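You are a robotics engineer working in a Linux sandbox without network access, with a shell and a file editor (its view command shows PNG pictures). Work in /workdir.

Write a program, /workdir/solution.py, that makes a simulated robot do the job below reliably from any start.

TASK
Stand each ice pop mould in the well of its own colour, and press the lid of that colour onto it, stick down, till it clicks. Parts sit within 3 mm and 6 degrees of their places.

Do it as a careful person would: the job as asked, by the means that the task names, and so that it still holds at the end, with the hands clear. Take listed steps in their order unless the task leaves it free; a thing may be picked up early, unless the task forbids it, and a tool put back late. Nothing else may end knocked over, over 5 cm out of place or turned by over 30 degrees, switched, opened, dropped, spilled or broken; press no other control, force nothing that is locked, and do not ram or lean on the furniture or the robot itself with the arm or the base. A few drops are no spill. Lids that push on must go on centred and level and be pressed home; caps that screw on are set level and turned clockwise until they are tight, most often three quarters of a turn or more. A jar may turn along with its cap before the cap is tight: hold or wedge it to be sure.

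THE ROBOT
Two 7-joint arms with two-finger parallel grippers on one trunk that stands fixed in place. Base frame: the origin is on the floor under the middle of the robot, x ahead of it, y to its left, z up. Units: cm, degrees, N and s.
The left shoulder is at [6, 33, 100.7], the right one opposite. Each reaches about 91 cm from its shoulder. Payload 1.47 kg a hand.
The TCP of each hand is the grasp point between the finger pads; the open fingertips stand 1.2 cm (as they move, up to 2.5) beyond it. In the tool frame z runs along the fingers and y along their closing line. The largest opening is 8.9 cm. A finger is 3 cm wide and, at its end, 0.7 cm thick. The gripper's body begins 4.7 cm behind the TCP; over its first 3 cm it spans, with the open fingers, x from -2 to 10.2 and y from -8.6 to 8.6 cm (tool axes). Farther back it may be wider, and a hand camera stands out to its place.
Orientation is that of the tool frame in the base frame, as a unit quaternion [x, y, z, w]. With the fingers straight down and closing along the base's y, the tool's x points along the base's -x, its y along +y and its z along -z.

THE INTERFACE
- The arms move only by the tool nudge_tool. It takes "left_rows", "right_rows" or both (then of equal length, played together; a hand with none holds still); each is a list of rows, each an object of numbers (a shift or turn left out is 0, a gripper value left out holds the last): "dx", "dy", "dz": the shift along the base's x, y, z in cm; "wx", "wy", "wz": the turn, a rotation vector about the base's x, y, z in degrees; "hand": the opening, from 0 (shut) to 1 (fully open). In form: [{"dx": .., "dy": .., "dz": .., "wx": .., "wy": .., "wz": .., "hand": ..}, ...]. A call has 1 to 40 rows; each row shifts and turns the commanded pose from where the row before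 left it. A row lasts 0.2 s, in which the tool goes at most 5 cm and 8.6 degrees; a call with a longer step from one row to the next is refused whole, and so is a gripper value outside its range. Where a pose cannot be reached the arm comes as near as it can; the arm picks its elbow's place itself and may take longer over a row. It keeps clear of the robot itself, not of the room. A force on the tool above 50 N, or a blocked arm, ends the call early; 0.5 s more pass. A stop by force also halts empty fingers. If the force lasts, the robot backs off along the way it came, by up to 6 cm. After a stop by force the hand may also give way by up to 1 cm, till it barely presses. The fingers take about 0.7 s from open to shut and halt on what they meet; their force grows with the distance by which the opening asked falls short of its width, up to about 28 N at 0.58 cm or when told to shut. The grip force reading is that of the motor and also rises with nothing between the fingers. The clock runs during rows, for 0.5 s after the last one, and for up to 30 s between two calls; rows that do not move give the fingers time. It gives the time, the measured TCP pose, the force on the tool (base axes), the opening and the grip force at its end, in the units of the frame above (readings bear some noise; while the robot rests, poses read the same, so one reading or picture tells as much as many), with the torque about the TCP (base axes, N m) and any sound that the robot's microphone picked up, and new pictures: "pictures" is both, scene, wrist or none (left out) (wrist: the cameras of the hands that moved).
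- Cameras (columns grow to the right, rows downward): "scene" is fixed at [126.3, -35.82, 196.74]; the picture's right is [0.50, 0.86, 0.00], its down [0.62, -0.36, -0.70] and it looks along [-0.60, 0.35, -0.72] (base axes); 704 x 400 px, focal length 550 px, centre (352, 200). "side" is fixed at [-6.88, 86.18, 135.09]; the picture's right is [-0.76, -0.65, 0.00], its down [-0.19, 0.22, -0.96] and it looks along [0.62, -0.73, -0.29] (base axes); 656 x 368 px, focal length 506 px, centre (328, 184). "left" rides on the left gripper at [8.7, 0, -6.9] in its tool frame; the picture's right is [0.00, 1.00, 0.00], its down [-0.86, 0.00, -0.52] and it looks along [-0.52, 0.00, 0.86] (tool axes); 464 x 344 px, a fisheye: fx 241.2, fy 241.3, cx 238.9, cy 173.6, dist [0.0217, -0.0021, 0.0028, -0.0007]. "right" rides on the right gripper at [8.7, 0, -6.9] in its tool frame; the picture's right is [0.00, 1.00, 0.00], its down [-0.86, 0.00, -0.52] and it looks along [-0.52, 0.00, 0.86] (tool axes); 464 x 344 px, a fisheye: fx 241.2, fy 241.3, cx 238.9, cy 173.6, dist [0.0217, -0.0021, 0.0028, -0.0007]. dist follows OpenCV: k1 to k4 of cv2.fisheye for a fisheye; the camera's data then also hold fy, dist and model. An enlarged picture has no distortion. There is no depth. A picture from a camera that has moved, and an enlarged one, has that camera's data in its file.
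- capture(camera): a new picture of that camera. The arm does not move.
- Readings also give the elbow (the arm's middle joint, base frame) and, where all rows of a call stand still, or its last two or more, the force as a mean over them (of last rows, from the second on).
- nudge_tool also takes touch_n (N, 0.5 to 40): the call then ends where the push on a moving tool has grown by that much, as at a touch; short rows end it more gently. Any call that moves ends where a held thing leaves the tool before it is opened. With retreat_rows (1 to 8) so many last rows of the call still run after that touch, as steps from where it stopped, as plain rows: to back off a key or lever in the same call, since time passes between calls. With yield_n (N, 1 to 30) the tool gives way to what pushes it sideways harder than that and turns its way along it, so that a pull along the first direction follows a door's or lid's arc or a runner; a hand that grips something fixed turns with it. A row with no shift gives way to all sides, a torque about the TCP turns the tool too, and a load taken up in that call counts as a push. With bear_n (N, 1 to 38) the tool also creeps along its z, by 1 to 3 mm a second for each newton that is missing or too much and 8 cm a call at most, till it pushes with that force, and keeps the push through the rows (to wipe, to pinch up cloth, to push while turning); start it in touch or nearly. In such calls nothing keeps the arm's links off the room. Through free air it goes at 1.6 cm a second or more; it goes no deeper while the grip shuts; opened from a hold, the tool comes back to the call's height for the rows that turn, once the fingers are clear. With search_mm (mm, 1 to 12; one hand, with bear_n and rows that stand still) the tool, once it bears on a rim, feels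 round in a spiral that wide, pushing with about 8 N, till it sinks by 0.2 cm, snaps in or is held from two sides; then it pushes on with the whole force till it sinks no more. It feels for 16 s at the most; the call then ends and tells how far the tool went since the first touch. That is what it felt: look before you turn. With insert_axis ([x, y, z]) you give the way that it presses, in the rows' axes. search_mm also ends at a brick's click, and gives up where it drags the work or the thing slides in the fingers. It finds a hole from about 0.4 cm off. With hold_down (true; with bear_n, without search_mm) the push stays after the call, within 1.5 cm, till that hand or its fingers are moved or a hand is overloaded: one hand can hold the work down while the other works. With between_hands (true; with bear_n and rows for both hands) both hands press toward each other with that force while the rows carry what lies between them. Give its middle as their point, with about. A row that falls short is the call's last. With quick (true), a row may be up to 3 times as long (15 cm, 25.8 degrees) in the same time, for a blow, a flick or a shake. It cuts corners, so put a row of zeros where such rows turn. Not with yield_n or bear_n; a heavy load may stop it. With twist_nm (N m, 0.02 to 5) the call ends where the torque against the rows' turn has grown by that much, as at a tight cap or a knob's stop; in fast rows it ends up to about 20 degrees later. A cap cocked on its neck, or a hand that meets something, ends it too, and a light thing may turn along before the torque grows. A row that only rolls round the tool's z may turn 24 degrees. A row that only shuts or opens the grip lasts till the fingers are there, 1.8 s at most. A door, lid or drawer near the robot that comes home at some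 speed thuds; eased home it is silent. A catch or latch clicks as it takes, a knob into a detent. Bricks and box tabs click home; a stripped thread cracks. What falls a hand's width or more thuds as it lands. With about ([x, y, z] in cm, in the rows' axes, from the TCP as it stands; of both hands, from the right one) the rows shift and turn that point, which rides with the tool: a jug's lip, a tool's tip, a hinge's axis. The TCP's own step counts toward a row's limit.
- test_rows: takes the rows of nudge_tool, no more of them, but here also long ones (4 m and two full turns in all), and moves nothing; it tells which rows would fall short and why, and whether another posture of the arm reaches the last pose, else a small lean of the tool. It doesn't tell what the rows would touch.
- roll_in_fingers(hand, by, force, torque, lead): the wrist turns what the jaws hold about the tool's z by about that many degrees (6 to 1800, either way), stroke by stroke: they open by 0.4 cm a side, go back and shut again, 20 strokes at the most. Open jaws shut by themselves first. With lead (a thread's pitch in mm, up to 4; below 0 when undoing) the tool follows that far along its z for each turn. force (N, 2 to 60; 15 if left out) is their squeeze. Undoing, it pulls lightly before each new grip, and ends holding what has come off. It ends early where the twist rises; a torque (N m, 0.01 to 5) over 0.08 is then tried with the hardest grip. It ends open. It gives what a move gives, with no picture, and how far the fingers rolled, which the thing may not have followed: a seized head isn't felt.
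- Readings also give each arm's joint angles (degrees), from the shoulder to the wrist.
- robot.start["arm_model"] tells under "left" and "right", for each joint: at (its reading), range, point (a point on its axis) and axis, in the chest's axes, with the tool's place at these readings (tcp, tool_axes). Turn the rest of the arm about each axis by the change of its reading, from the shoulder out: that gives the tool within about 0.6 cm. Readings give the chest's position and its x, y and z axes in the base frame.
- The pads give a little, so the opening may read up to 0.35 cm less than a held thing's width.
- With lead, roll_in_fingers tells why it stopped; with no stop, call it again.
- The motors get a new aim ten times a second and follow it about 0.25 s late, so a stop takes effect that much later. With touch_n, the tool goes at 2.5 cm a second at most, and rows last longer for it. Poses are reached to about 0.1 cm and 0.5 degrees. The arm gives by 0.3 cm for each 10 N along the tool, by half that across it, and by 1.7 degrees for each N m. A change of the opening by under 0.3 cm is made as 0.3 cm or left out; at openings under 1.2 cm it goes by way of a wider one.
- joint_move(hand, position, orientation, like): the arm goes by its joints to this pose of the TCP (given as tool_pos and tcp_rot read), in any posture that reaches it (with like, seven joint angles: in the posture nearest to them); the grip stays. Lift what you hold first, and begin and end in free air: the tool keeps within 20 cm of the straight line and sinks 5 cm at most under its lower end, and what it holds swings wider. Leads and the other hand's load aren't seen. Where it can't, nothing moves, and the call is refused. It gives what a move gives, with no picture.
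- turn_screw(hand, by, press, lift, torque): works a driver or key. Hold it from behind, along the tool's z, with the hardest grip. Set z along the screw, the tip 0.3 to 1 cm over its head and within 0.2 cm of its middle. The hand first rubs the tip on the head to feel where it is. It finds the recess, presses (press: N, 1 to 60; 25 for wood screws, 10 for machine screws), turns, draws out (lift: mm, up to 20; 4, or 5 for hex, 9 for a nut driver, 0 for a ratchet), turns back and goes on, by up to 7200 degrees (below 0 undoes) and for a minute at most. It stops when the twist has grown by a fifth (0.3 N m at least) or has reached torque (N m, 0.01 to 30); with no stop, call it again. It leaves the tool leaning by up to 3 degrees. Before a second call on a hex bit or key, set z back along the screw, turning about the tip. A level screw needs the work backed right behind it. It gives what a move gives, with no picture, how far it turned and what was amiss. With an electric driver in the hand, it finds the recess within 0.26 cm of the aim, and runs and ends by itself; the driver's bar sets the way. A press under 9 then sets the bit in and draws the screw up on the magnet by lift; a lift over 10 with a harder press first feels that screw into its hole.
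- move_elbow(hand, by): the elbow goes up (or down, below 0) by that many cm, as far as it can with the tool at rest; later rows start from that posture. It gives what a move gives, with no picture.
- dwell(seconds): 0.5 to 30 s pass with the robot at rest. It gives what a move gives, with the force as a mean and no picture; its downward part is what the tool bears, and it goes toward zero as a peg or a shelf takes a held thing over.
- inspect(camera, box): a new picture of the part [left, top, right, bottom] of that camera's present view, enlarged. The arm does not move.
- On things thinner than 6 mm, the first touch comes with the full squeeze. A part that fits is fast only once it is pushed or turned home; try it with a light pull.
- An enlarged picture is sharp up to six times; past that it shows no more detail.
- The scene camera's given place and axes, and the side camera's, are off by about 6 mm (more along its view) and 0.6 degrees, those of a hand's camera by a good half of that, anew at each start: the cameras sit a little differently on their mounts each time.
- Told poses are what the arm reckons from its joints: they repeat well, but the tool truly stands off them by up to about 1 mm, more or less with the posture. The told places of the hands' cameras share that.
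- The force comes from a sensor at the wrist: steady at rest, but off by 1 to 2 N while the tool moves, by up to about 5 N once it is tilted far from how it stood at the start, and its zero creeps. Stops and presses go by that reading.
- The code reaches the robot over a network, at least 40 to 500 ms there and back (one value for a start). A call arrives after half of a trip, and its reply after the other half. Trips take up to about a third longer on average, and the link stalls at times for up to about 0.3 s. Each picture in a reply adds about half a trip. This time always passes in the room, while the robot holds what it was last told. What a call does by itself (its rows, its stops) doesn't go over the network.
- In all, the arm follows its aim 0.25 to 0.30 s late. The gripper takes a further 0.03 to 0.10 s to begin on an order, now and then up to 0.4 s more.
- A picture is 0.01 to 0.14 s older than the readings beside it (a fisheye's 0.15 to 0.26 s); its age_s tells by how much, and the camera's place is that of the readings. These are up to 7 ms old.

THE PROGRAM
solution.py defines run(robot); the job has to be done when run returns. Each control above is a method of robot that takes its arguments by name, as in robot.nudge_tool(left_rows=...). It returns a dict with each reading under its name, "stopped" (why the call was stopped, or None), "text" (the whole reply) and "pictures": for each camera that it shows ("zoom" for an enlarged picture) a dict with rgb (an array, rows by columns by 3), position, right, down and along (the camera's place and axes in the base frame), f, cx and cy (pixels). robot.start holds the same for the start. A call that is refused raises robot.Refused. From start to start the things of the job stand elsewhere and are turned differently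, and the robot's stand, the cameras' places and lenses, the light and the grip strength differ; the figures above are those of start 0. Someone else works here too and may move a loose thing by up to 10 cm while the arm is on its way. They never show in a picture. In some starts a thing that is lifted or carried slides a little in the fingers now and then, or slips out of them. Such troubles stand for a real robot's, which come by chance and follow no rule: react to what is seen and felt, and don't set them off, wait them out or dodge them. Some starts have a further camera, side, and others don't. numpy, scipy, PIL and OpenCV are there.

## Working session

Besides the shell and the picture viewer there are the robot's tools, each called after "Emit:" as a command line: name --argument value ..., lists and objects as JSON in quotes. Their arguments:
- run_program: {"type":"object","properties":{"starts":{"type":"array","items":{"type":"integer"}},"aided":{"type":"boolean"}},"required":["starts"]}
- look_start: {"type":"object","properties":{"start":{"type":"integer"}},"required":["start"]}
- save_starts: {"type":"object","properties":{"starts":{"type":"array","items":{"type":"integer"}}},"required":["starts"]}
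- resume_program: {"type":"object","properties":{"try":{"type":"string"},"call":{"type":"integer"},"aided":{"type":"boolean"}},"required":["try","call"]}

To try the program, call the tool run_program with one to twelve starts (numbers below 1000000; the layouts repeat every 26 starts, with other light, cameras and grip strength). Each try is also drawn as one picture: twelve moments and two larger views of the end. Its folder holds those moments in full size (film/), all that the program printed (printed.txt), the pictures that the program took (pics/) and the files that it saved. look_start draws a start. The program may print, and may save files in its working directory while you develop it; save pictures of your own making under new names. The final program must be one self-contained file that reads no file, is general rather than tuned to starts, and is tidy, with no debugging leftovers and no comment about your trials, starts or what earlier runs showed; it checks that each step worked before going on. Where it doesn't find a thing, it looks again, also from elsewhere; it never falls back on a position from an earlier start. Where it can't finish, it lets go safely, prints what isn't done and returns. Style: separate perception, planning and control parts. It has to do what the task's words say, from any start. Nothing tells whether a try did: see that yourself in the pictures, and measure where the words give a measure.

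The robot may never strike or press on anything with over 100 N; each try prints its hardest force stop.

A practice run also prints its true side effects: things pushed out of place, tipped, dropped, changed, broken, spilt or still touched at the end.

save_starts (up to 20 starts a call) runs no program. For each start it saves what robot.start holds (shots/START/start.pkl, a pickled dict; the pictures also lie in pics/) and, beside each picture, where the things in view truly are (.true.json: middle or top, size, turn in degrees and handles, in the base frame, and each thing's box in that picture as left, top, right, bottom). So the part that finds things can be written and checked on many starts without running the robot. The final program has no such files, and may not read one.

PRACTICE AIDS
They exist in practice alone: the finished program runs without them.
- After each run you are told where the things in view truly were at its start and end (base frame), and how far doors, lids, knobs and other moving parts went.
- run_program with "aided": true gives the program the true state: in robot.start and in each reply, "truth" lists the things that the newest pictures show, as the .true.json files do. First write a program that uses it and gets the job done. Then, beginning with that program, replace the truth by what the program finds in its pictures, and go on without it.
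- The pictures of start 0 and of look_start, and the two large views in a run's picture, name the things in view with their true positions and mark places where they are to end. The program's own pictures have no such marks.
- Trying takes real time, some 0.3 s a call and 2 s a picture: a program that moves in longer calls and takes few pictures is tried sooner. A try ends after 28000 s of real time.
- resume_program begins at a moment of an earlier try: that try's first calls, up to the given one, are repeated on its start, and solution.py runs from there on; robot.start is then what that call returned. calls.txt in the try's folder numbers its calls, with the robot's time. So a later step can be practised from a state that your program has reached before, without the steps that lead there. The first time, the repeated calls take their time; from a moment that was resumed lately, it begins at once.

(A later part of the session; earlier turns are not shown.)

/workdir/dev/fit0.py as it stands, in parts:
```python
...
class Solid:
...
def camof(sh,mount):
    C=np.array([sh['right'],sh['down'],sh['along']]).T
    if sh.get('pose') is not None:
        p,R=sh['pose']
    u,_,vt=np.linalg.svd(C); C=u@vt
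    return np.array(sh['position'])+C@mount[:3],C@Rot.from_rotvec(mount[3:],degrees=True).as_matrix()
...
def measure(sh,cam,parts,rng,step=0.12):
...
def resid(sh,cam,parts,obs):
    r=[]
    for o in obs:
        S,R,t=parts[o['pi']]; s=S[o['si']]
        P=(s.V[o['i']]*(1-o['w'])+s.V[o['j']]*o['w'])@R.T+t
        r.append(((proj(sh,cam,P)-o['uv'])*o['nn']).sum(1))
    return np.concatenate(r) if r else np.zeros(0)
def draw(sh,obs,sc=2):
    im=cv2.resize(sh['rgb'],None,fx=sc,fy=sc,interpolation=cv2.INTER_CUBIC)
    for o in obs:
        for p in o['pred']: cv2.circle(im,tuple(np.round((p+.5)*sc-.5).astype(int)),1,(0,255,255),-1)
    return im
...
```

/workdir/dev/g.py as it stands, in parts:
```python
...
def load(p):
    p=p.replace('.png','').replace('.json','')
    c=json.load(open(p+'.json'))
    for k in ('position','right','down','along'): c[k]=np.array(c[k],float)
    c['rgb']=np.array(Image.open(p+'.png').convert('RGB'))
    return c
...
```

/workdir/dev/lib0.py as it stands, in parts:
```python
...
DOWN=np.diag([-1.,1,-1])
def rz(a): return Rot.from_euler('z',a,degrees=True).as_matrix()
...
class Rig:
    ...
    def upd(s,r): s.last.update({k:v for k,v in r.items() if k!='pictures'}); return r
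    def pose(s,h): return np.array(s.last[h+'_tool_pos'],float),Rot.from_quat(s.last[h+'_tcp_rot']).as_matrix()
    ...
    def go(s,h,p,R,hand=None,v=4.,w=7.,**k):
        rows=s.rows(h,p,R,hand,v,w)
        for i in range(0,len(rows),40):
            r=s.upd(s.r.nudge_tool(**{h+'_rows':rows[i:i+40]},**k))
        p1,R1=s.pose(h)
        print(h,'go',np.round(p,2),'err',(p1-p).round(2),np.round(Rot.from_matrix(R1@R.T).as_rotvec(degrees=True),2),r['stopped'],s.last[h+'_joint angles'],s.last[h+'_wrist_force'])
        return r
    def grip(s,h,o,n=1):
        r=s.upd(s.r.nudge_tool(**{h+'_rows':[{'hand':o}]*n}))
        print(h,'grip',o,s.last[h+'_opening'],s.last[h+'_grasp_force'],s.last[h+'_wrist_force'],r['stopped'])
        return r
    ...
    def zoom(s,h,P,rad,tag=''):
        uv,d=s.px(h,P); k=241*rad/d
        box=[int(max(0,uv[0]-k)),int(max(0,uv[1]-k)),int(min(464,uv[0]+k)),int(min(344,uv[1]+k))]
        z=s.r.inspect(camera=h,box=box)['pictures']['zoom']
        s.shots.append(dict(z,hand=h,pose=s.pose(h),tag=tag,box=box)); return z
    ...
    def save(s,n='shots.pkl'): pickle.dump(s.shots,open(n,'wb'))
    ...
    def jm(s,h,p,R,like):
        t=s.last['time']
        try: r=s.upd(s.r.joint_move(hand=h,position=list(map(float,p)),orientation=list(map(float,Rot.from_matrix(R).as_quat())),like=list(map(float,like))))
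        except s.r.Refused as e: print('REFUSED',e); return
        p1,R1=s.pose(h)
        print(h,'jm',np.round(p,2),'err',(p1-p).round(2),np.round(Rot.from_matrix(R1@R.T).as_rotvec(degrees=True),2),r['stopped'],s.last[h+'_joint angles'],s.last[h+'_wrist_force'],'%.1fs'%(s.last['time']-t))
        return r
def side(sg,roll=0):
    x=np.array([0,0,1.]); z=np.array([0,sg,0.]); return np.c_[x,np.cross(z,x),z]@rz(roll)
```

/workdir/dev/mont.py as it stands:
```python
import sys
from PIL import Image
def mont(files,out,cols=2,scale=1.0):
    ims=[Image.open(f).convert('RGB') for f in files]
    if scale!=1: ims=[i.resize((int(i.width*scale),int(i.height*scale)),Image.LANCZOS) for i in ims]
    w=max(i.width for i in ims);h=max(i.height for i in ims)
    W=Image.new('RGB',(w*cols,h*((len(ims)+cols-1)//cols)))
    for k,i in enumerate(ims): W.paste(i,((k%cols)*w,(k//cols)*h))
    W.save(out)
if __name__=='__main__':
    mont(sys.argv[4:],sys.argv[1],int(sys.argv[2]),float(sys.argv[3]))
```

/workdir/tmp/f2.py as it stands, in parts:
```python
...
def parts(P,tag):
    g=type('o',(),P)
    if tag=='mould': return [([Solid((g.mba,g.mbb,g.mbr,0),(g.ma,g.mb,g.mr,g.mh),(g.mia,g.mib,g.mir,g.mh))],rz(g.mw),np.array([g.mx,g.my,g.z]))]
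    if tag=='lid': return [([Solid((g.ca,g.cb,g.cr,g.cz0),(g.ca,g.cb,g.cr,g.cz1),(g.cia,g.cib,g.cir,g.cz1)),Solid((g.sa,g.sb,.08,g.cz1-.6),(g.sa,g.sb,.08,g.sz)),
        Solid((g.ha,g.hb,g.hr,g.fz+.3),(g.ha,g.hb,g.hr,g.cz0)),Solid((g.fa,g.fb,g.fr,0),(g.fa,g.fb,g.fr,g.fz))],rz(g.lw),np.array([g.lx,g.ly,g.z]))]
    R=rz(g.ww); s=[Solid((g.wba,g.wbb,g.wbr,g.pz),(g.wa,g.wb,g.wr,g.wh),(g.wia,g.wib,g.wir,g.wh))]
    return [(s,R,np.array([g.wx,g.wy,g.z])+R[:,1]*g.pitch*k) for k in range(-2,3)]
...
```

View /workdir/tmp/m.png

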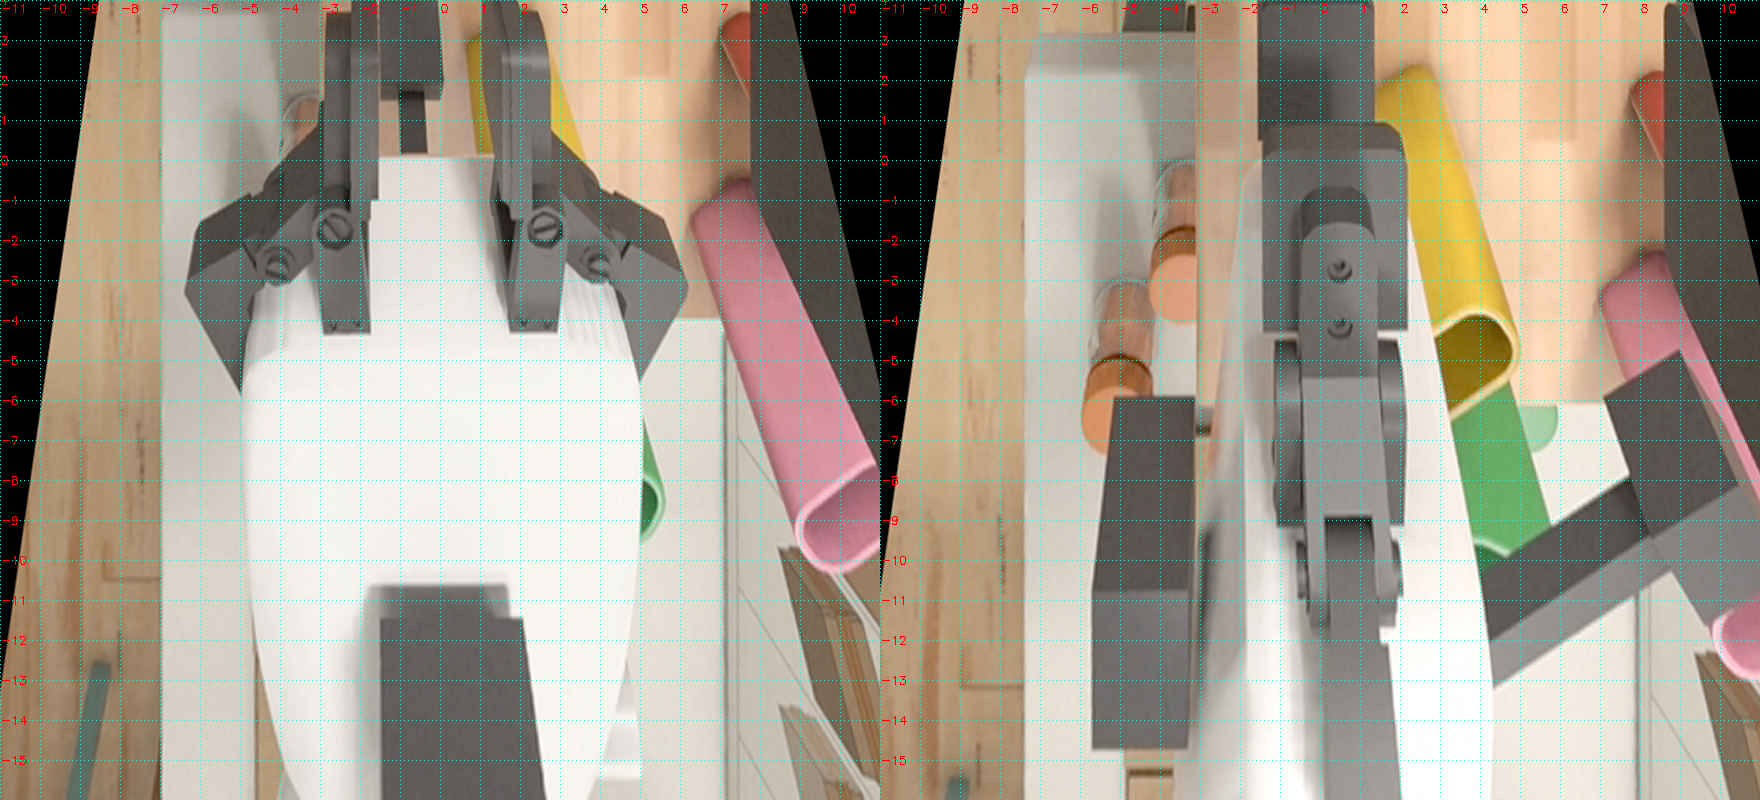

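```bash
cd /workdir
cat > tmp/e.py <<'E'
def snd(r): print('   ',[l for l in r['text'].split('\n') if not any(k in l for k in('left_','right_','chest','time:'))], r['stopped'])
def run(robot):
    g=Rig(robot)
    M=np.array([59.545,34.887,90]); W=np.array([51.90,-2.62,90.8]); L=np.array([58.254,-28.073,90]); Z=np.array([0,0,1.])
    R=rz(195.44)@DOWN
    g.jm('left',M+Z*18,R,[0,20,0,70,0,80,0]); g.grip('left',.5)
    g.go('left',M+Z*8.3,R,touch_n=4); g.grip('left',0)
    g.go('left',M+Z*20,R); g.zoom('left',M+Z*16,6,'heldm')
    R=rz(175.87)@DOWN
    g.go('left',W+Z*19,R); g.go('left',W+Z*12.5,R); g.zoom('left',W+Z*4,8,'mw')
    snd(g.go('left',W+Z*8.0,R,v=.5,touch_n=3)); g.grip('left',.36); g.go('left',W+Z*18,R); g.zoom('left',W+Z*5,8,'min')
    g.go('left',[48,15,115],R)
    g.jm('left',[52,10,112],side(-1),[7.6,6.2,0.,121.1,94.6,84.,-127.6]); g.grip('left',.45)
    R=rz(180-19.65)@DOWN
    g.jm('right',L+Z*18,R,[0,20,0,70,0,80,0]); g.grip('right',.25)
    g.go('right',L+Z*8.7,R,touch_n=4); g.grip('right',0); g.go('right',L+Z*20,R); g.zoom('right',L+Z*16,6,'heldl')
    g.go('right',[52,-25,117],R)
    g.jm('right',[52,-5,112],side(1),[7.6,6.2,0.,121.1,94.6,84.,-127.6])
    g.zoom('right',[52,0,112],6,'hr'); g.zoom('left',[52,0,112],6,'hl')
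    g.go('left',[52,3.7-.6,112],side(-1),touch_n=4); g.zoom('left',[52,0,112],6,'hl2')
    g.grip('left',0); print(g.last['right_wrist_force'],g.last['right_wrist_torque']); g.grip('right',.25)
    g.go('right',[52,-16,112],side(1)); g.zoom('left',[52,0,112],6,'hl3')
    g.go('right',[48,-22,116],side(1))
    g.go('left',[52,5,118],side(-1))
    R=rz(175.87)@DOWN
    g.jm('left',[48,5,117],R,[30,10,0,70,0,80,30])
    g.go('left',W+Z*19,R);g.zoom('left',W+Z*11,6,'lm')
    g.go('left',W+Z*13,R,v=1,touch_n=4);g.zoom('left',W+Z*9,5,'lm2')
    snd(g.go('left',W+Z*11,R,v=.2,touch_n=4));g.zoom('left',W+Z*9,5,'lm3')
    for f in (10,15,20,25,30,36):
        r=g.upd(robot.nudge_tool(left_rows=[{}]*5,bear_n=f)); print(f,g.pose('left')[0],g.last['left_wrist_force'],g.last['left_opening']); snd(r)
    g.go('left',g.pose('left')[0]+Z*.5,R) if 0 else None
    g.grip('left',.35); g.go('left',W+Z*18,R); g.zoom('left',W+Z*8,7,'done')
    robot.inspect(camera='side',box=[340,170,450,250])
    g.save()
E
cat dev/lib0.py tmp/e.py > solution.py
```

```text
(no output)
```

Emit:
run_program --starts '[0]'

```text
start 0: the program ran to its end; ended at 101 s after 51 calls; force stops 0; side effects: none; picture: runs/007_start0/film.png
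truly, at the start (base frame, cm): 
truly, at the end (base frame, cm): 
1 0.0 [0.0, 0.7, -0.1] None
right go [ 52 -16 112] err [-0.08 -0.06  0.01] [-0.06 -0.06 -0.17] None [0.8, 5.1, -12.3, 119.5, 84.3, 99.8, -125.2] [0.0, 1.0, -0.4]
right go [ 48 -22 116] err [ 0.05  0.01 -0.11] [-0.    0.   -0.23] None [-4.0, -1.7, -16.7, 121.3, 78.9, 107.5, -121.4] [0.3, 0.8, -0.5]
left go [ 52   5 118] err [ 0.12 -0.03 -0.04] [-0.11  0.11 -0.  ] None [2.4, 0.3, 2.5, 116.6, 92.3, 85.6, -116.8] [-0.3, -0.2, -0.4]
left jm [ 48   5 117] err [ 0.05 -0.03  0.03] [0.01 0.23 0.12] None [31.3, 10.4, 2.8, 70.4, -0.4, 99.4, 30.0] [0.1, -0.1, -0.2] 4.4s
left go [ 51.9   -2.62 109.8 ] err [-0.07 -0.01 -0.05] [-0.   -0.11 -0.34] None [34.7, 23.4, 4.6, 64.7, -1.9, 91.8, 34.3] [0.4, -0.3, -0.8]
left go [ 51.9   -2.62 103.8 ] err [-0.05  0.02  0.06] [-0.12 -0.22  0.12] None [34.3, 20.9, 4.6, 78.1, -1.7, 80.9, 34.9] [-0.1, -0.1, -0.4]
left go [ 51.9   -2.62 101.8 ] err [ 0.03 -0.04  0.83] [-0.   -0.11  0.12] stopped in row 10 (left hand): the force on the tool changed by as much as was asked; the commanded pose now lies on the row's line, as far along as the tool got [34.2, 21.0, 4.6, 80.0, -1.7, 78.9, 34.9] [-0.3, -0.2, 0.9]
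    ["left joints allow a turn about the tool's z of: [220.0, -150.0]", "stopped in row 10 (left hand): the force on the tool changed by as much as was asked; the commanded pose now lies on the row's line, as far along as the tool got"] stopped in row 10 (left hand): the force on the tool changed by as much as was asked; the commanded pose now lies on the row's line, as far along as the tool got
10 [ 51.96  -2.7  102.59] [-1.3, 0.6, 10.6] 2.13
    ["left joints allow a turn about the tool's z of: [220.0, -150.0]"] None
15 [ 51.94  -2.68 102.58] [-1.3, 1.0, 14.5] 2.13
    ["left joints allow a turn about the tool's z of: [220.0, -150.0]"] None
20 [ 51.98  -2.67 102.55] [-3.1, 1.4, 19.4] 2.13
    ["left joints allow a turn about the tool's z of: [220.0, -150.0]"] None
25 [ 52.03  -2.71 102.52] [-4.8, 2.6, 24.3] 2.13
    ["left joints allow a turn about the tool's z of: [220.0, -150.0]"] None
30 [ 52.05  -2.73 102.4 ] [-5.3, 3.1, 30.2] 2.16
    ["left joints allow a turn about the tool's z of: [220.0, -150.0]", 'heard: snap'] None
36 [ 52.08  -2.74 102.39] [-6.5, 4.1, 35.4] 2.16
    ["left joints allow a turn about the tool's z of: [220.0, -150.0]"] None
left grip 0.35 3.16 0.1 [0.2, -0.2, -0.1] None
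left go [ 51.9   -2.62 108.8 ] err [-0.24  0.11 -2.94] [ 0.95  0.88 -0.23] None [34.3, 22.5, 4.9, 72.2, -2.0, 86.7, 34.6] [-0.2, 0.0, -0.2]
```

```bash
cd /workdir; head -26 runs/007_start0/printed.txt | cut -c1-220; python3 dev/mont.py tmp/m.png 5 0.8 $(ls runs/007_start0/pics/*.png | grep -v /000_ | head -12)
```

```text
left jm [ 59.54  34.89 108.  ] err [-0.01  0.01  0.  ] [0.11 0.02 0.07] None [-3.1, 11.8, 1.3, 83.8, -0.4, 84.5, 13.7] [-0.3, 0.0, 0.2] 3.6s
left grip 0.5 4.48 0.1 [-0.2, -0.1, 0.1] None
left go [59.54 34.89 98.3 ] err [ 0.05 -0.04 -0.03] [0.11 0.02 0.07] None [-3.1, 12.2, 1.2, 99.2, -0.4, 68.6, 13.8] [0.0, 0.0, -0.2]
left grip 0 2.77 27.7 [0.0, -0.1, -0.2] None
left go [ 59.54  34.89 110.  ] err [-0.08  0.04 -0.03] [-0.23 -0.03  0.19] None [-3.1, 12.3, 1.1, 79.9, -0.1, 87.8, 13.6] [0.1, 0.0, -0.7]
left go [ 51.9   -2.62 109.8 ] err [0.01 0.09 0.06] [ 0.    0.11 -0.23] None [25.8, 24.5, 17.8, 63.8, -7.3, 92.8, 37.4] [0.2, 0.2, -0.1]
left go [ 51.9   -2.62 103.3 ] err [-0.02 -0.06 -0.01] [-0.12 -0.11 -0.23] None [24.3, 21.8, 17.6, 78.8, -6.5, 80.3, 37.6] [-0.5, -0.3, 0.5]
left go [51.9  -2.62 98.8 ] err [ 0.08 -0.02  0.46] [0.   0.   0.35] stopped in row 9 (left hand): the force on the tool changed by as much as was asked; the commanded pose now lies on the row's line, as far along as the
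    ["left joints allow a turn about the tool's z of: [240.0, -140.0]", "stopped in row 9 (left hand): the force on the tool changed by as much as was asked; the commanded pose now lies on the row's line, as far along as
left grip 0.36 3.19 0.0 [-0.1, 0.0, -0.1] None
left go [ 51.9   -2.62 108.8 ] err [ 0.    0.03 -0.08] [ 0.    0.   -0.11] None [25.6, 23.6, 17.4, 67.1, -6.9, 90.3, 37.4] [0.2, -0.3, -0.1]
left go [ 48  15 115] err [-0.08 -0.04  0.08] [-0.12 -0.11 -0.11] None [11.9, -2.1, 10.9, 88.9, 0.5, 93.0, 18.6] [-0.1, -0.5, -0.2]
left jm [ 52  10 112] err [0.02 0.07 0.  ] [-0.11 -0.    0.11] None [-1.5, 4.0, -1.1, 121.0, 88.8, 92.1, -124.9] [-0.3, -0.1, -0.4] 4.1s
left grip 0.45 4.0 0.2 [-0.3, 0.0, -0.2] None
right jm [ 58.25 -28.07 108.  ] err [ 0.07 -0.04  0.04] [0.13 0.09 0.07] None [16.2, 9.8, -12.3, 86.5, 2.2, 83.9, 23.4] [0.0, 0.4, -0.1] 4.4s
right grip 0.25 2.21 0.0 [-0.1, 0.2, 0.3] None
right go [ 58.25 -28.07  98.7 ] err [-0.    0.03 -0.12] [ 0.02  0.11 -0.39] None [16.2, 10.1, -11.7, 101.6, 2.3, 68.6, 23.8] [-0.1, 0.2, 0.2]
right grip 0 0.45 25.6 [0.0, 0.2, 0.3] None
right go [ 58.25 -28.07 110.  ] err [-0.04 -0.06 -0.02] [ 0.09 -0.13  0.2 ] None [15.4, 10.0, -11.5, 83.1, 2.1, 87.0, 23.4] [0.1, 0.2, -0.4]
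right go [ 52 -25 117] err [-0.02  0.02  0.09] [-0.36 -0.05  0.2 ] None [18.7, 1.6, -8.8, 81.4, -0.1, 97.0, 29.4] [-0.2, 0.8, -0.1]
right jm [ 52  -5 112] err [ 0.06 -0.04  0.02] [-0.06 -0.06  0.06] None [9.6, 4.3, -5.0, 120.5, 92.9, 86.4, -125.0] [-0.1, 0.5, -0.2] 4.5s
left go [ 52.    3.1 112. ] err [-0.07 -0.05  0.  ] [-0.11  0.11 -0.  ] None [3.8, 4.5, 3.9, 120.4, 94.3, 83.6, -125.0] [-0.4, -0.1, -0.2]
left grip 0 1.96 28.5 [0.9, 0.1, -0.4] None
[-0.6, 0.2, 0.0] [0.05, 0.01, 0.07]
right grip 0.25 2.21 0.0 [0.0, 0.7, -0.1] None
right go [ 52 -16 112] err [-0.08 -0.06  0.01] [-0.06 -0.06 -0.17] None [0.8, 5.1, -12.3, 119.5, 84.3, 99.8, -125.2] [0.0, 1.0, -0.4]
```

View /workdir/tmp/m.png

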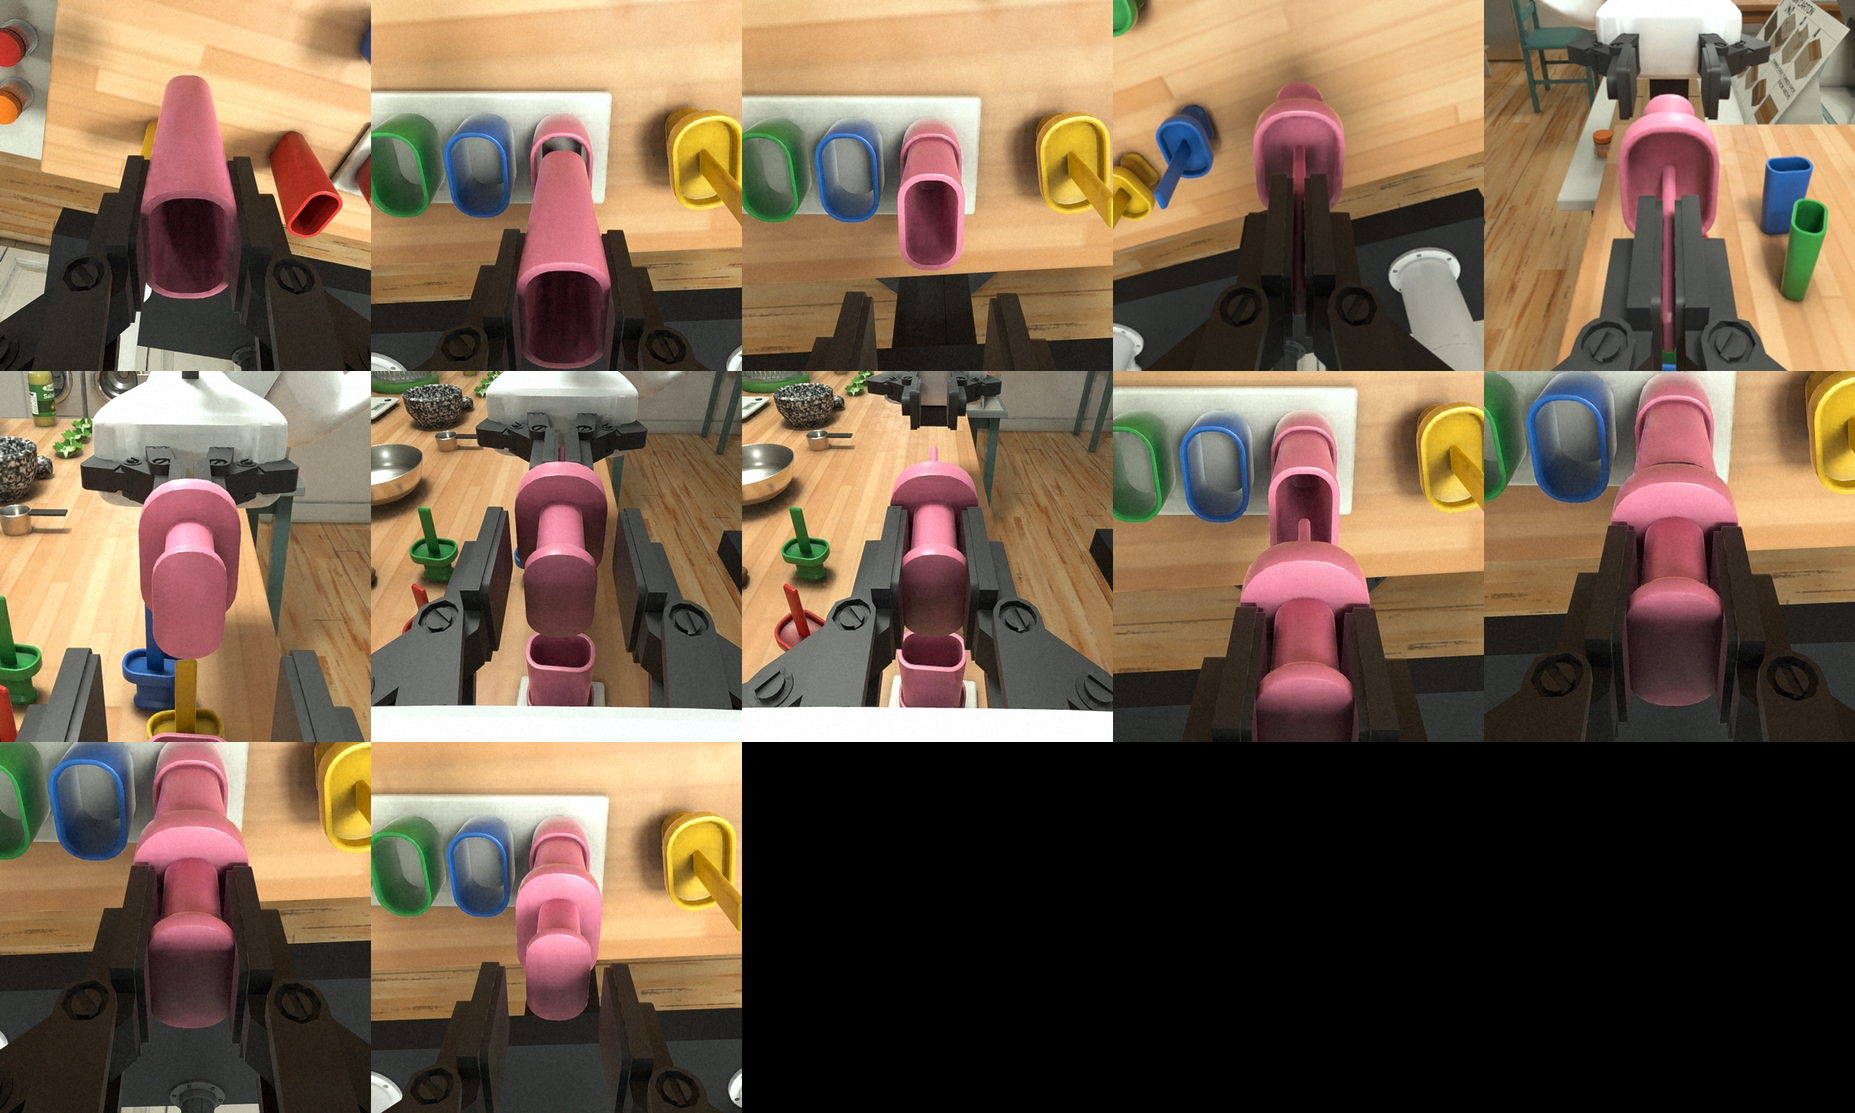

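```bash
cd /workdir
tail -14 runs/007_start0/calls.txt | cut -c1-200; cat > tmp/f3.py <<'E'
import sys; sys.path.insert(0,'dev')
from fit0 import *
from PIL import Image
A={s['tag']:s for s in pickle.load(open('runs/007_start0/shots.pkl','rb'))}
print(A['done']['position'],A['done']['pose'][0],A['lm3']['position'],A['lm3']['pose'][0])
P=pickle.load(open('tmp/P.pkl','rb')); P.update(ha=1.5,hb=.72,hr=.65,fa=1.8,fb=1.05,fr=1.,fz=.35,nz=.8,x=52.,y=3.7,zz=112.,a=0.,b=0.,c=0.)
S=[A['hl'],A['hl2'],A['hr']]
for s in S: s['tag']='lid'
from lib0 import side
def parts(P):
    g=type('o',(),P)
    return [([Solid((g.ca,g.cb,g.cr,g.cz0),(g.ca,g.cb,g.cr,g.cz1),(g.cia,g.cib,g.cir,g.cz1)),Solid((g.sa,g.sb,.08,g.cz1-.6),(g.sa,g.sb,.08,g.sz),use=False),
        Solid((g.ha,g.hb,g.hr,g.nz),(g.ha,g.hb,g.hr,g.cz0)),Solid((g.fa,g.fb,g.fr,0),(g.fa,g.fb,g.fr,g.fz))],side(-1)@Rot.from_rotvec([g.a,g.b,g.c],degrees=True).as_matrix(),np.array([g.x,g.y,g.zz]))]
def cam(P,s): return camof(s,np.array([P[s['hand'][0]+str(i)] for i in range(6)]))
P0=dict(P)
def solve(keys,rng):
    obs=[measure(s,cam(P,s),parts(P),rng) for s in S]
    def f(x,split=False):
        Q=dict(P,**dict(zip(keys,x))); pp=parts(Q)
        r=[resid(s,cam(Q,s),pp,o) for s,o in zip(S,obs)]
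        if split: return r
        return np.concatenate(r+[(x-np.array([P0[k] for k in keys]))*1.0])
    r=least_squares(f,[P[k] for k in keys],loss='cauchy',f_scale=rng/6,max_nfev=10)
    P.update(zip(keys,r.x)); print(rng,[round(float(np.median(np.abs(a))),2) for a in f(r.x,True)])
    return obs
pos='x y zz a b c'.split()
for rng in (12,8): solve(pos,rng)
for rng in (8,6,5): obs=solve(pos+'fa fb fr fz cz0'.split(),rng)
print({k:round(float(P[k]),3) for k in pos+'fa fb fr fz cz0'.split()})
Image.fromarray(np.hstack([draw(s,o,2.4)[100:900,280:900] for s,o in zip(S,obs)])).save('tmp/m.png')
E
python3 tmp/f3.py
```

```text
38 79.0 s nudge_tool
39 79.5 s inspect
40 82.6 s nudge_tool
41 83.1 s inspect
42 85.3 s nudge_tool
43 87.3 s nudge_tool
44 89.3 s nudge_tool
45 91.4 s nudge_tool
46 93.6 s nudge_tool
47 95.6 s nudge_tool
48 97.8 s nudge_tool
49 99.2 s nudge_tool
50 99.6 s inspect
51 100.3 s inspect
[ 60.52  -3.21 112.66] [ 51.66  -2.51 105.86] [ 60.64  -3.2  109.57] [ 51.93  -2.66 102.63]
12 [2.29, 1.77, 2.06]
8 [1.96, 1.8, 1.96]
8 [1.45, 1.53, 1.89]
6 [1.17, 1.26, 1.6]
5 [1.36, 1.25, 1.35]
{'x': 52.176, 'y': 3.598, 'zz': 112.028, 'a': -1.592, 'b': -0.386, 'c': -0.742, 'fa': 1.919, 'fb': 1.068, 'fr': 0.979, 'fz': 0.372, 'cz0': 2.988}
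```

View /workdir/tmp/m.png

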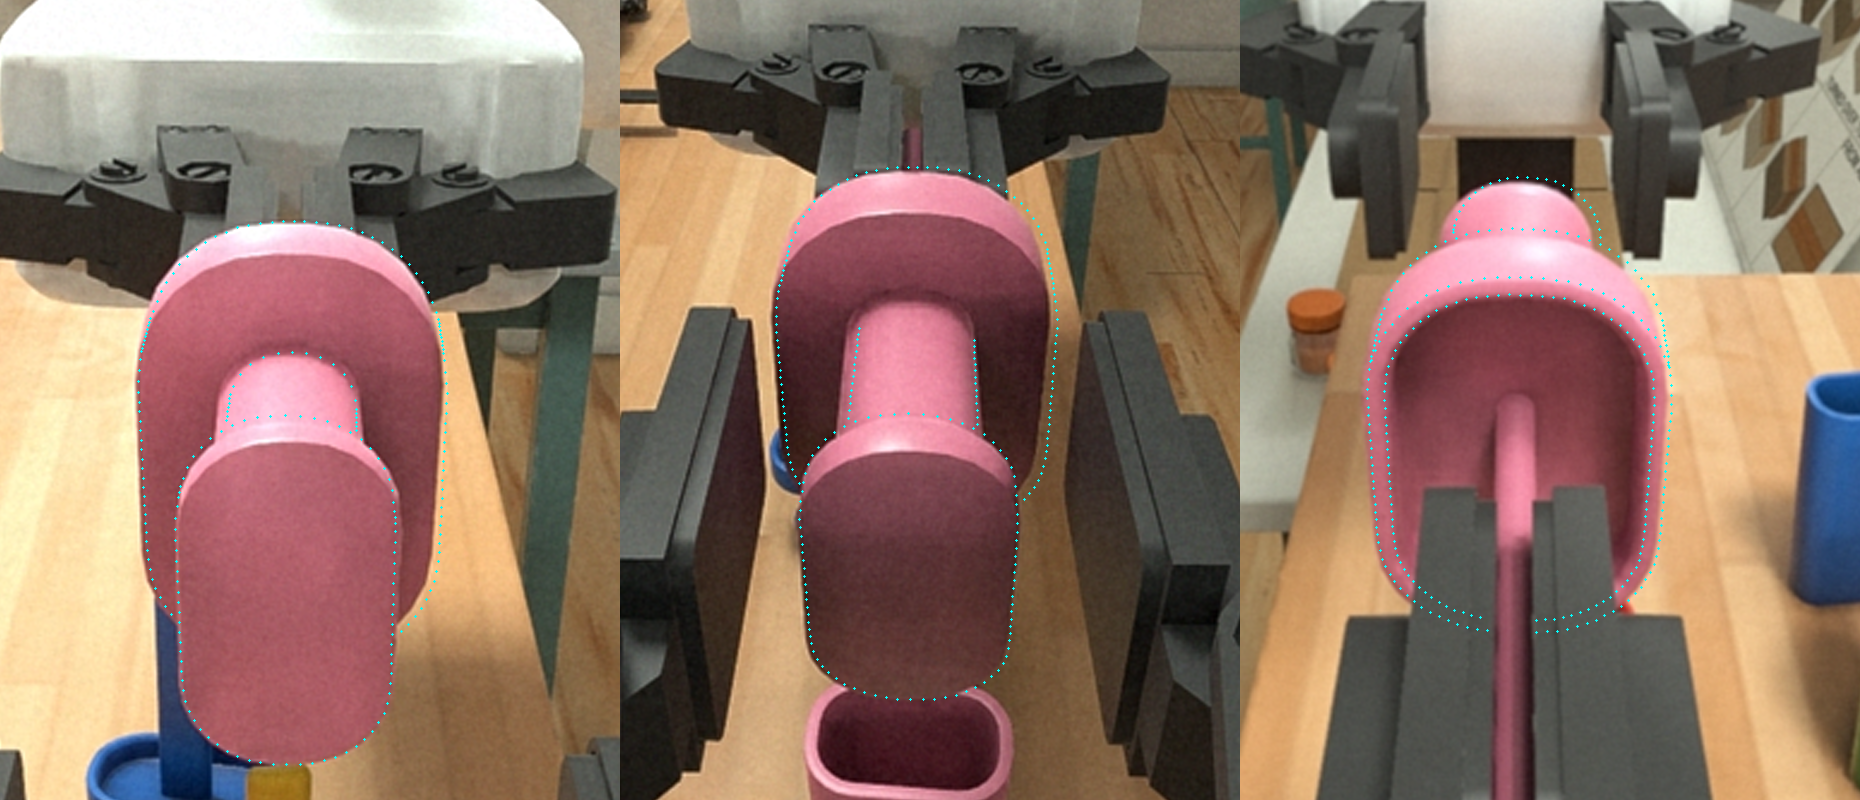

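```bash
cd /workdir; cat > tmp/e.py <<'E'
def run(robot):
    g=Rig(robot)
    def do(tag,**k):
        t=g.last['time']; r=g.upd(robot.nudge_tool(**k)); print(tag,r['left_tool_pos'],r['left_tcp_rot'],r['left_wrist_force'],r['left_opening'],'%.1f'%(r['time']-t),[l for l in r['text'].split('\n') if not any(k in l for k in('left_','right_','chest','time:','joints allow'))])
    print(g.last['left_tool_pos'],g.last['left_tcp_rot'],g.last['left_wrist_force'])
    do('still',left_rows=[{}])
    do('open',left_rows=[{'hand':.35}])
    do('still',left_rows=[{}])
    do('up',left_rows=[{'dz':3.2}]*2)
    do('still',left_rows=[{}])
    do('up',left_rows=[{'dz':1}]*2)
    print(robot.test_rows(left_rows=[{'dx':30}]))
E
cat dev/lib0.py tmp/e.py > solution.py
```

```text
(no output)
```

Emit:
resume_program --try "runs/007_start0" --call 47

```text
start 0: the program ran to its end; ended at 105 s after 7 calls; force stops 0; side effects: none; picture: runs/008_start0/film.png
truly, at the start (base frame, cm): 
truly, at the end (base frame, cm): 
[52.07, -2.73, 102.39] [0.999, -0.034, 0.011, 0.007] [-6.5, 4.1, 35.4]
still [52.07, -2.74, 102.39] [0.999, -0.034, 0.011, 0.007] [-6.7, 4.1, 35.3] 2.16 1.2 []
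open [52.09, -2.75, 102.45] [0.999, -0.034, 0.009, 0.005] [-0.2, -0.1, 0.2] 3.16 2.3 []
still [52.09, -2.75, 102.47] [0.999, -0.034, 0.009, 0.005] [-0.2, -0.2, 0.3] 3.16 1.1 []
up [51.87, -2.61, 105.94] [0.999, -0.035, 0.001, 0.001] [0.0, -0.2, 0.4] 3.16 1.6 []
still [51.88, -2.59, 105.9] [0.999, -0.034, 0.001, 0.001] [0.0, -0.2, -0.2] 3.16 1.3 []
up [51.87, -2.58, 107.98] [0.999, -0.035, 0.001, 0.001] [-0.3, -0.1, -0.3] 3.16 1.5 []
{'stopped': None, 'text': 'left hand would fall short: row 1 (row 1: the arm is stretched; short by 22.6 cm and 0.0 degrees; no clear posture reaches the last pose from here)', 'left hand would fall short': 'row 1 (row 1: the arm is stretched; short by 22.6 cm and 0.0 degrees; no clear posture reaches the last pose from here)', 'pictures': {}}
```

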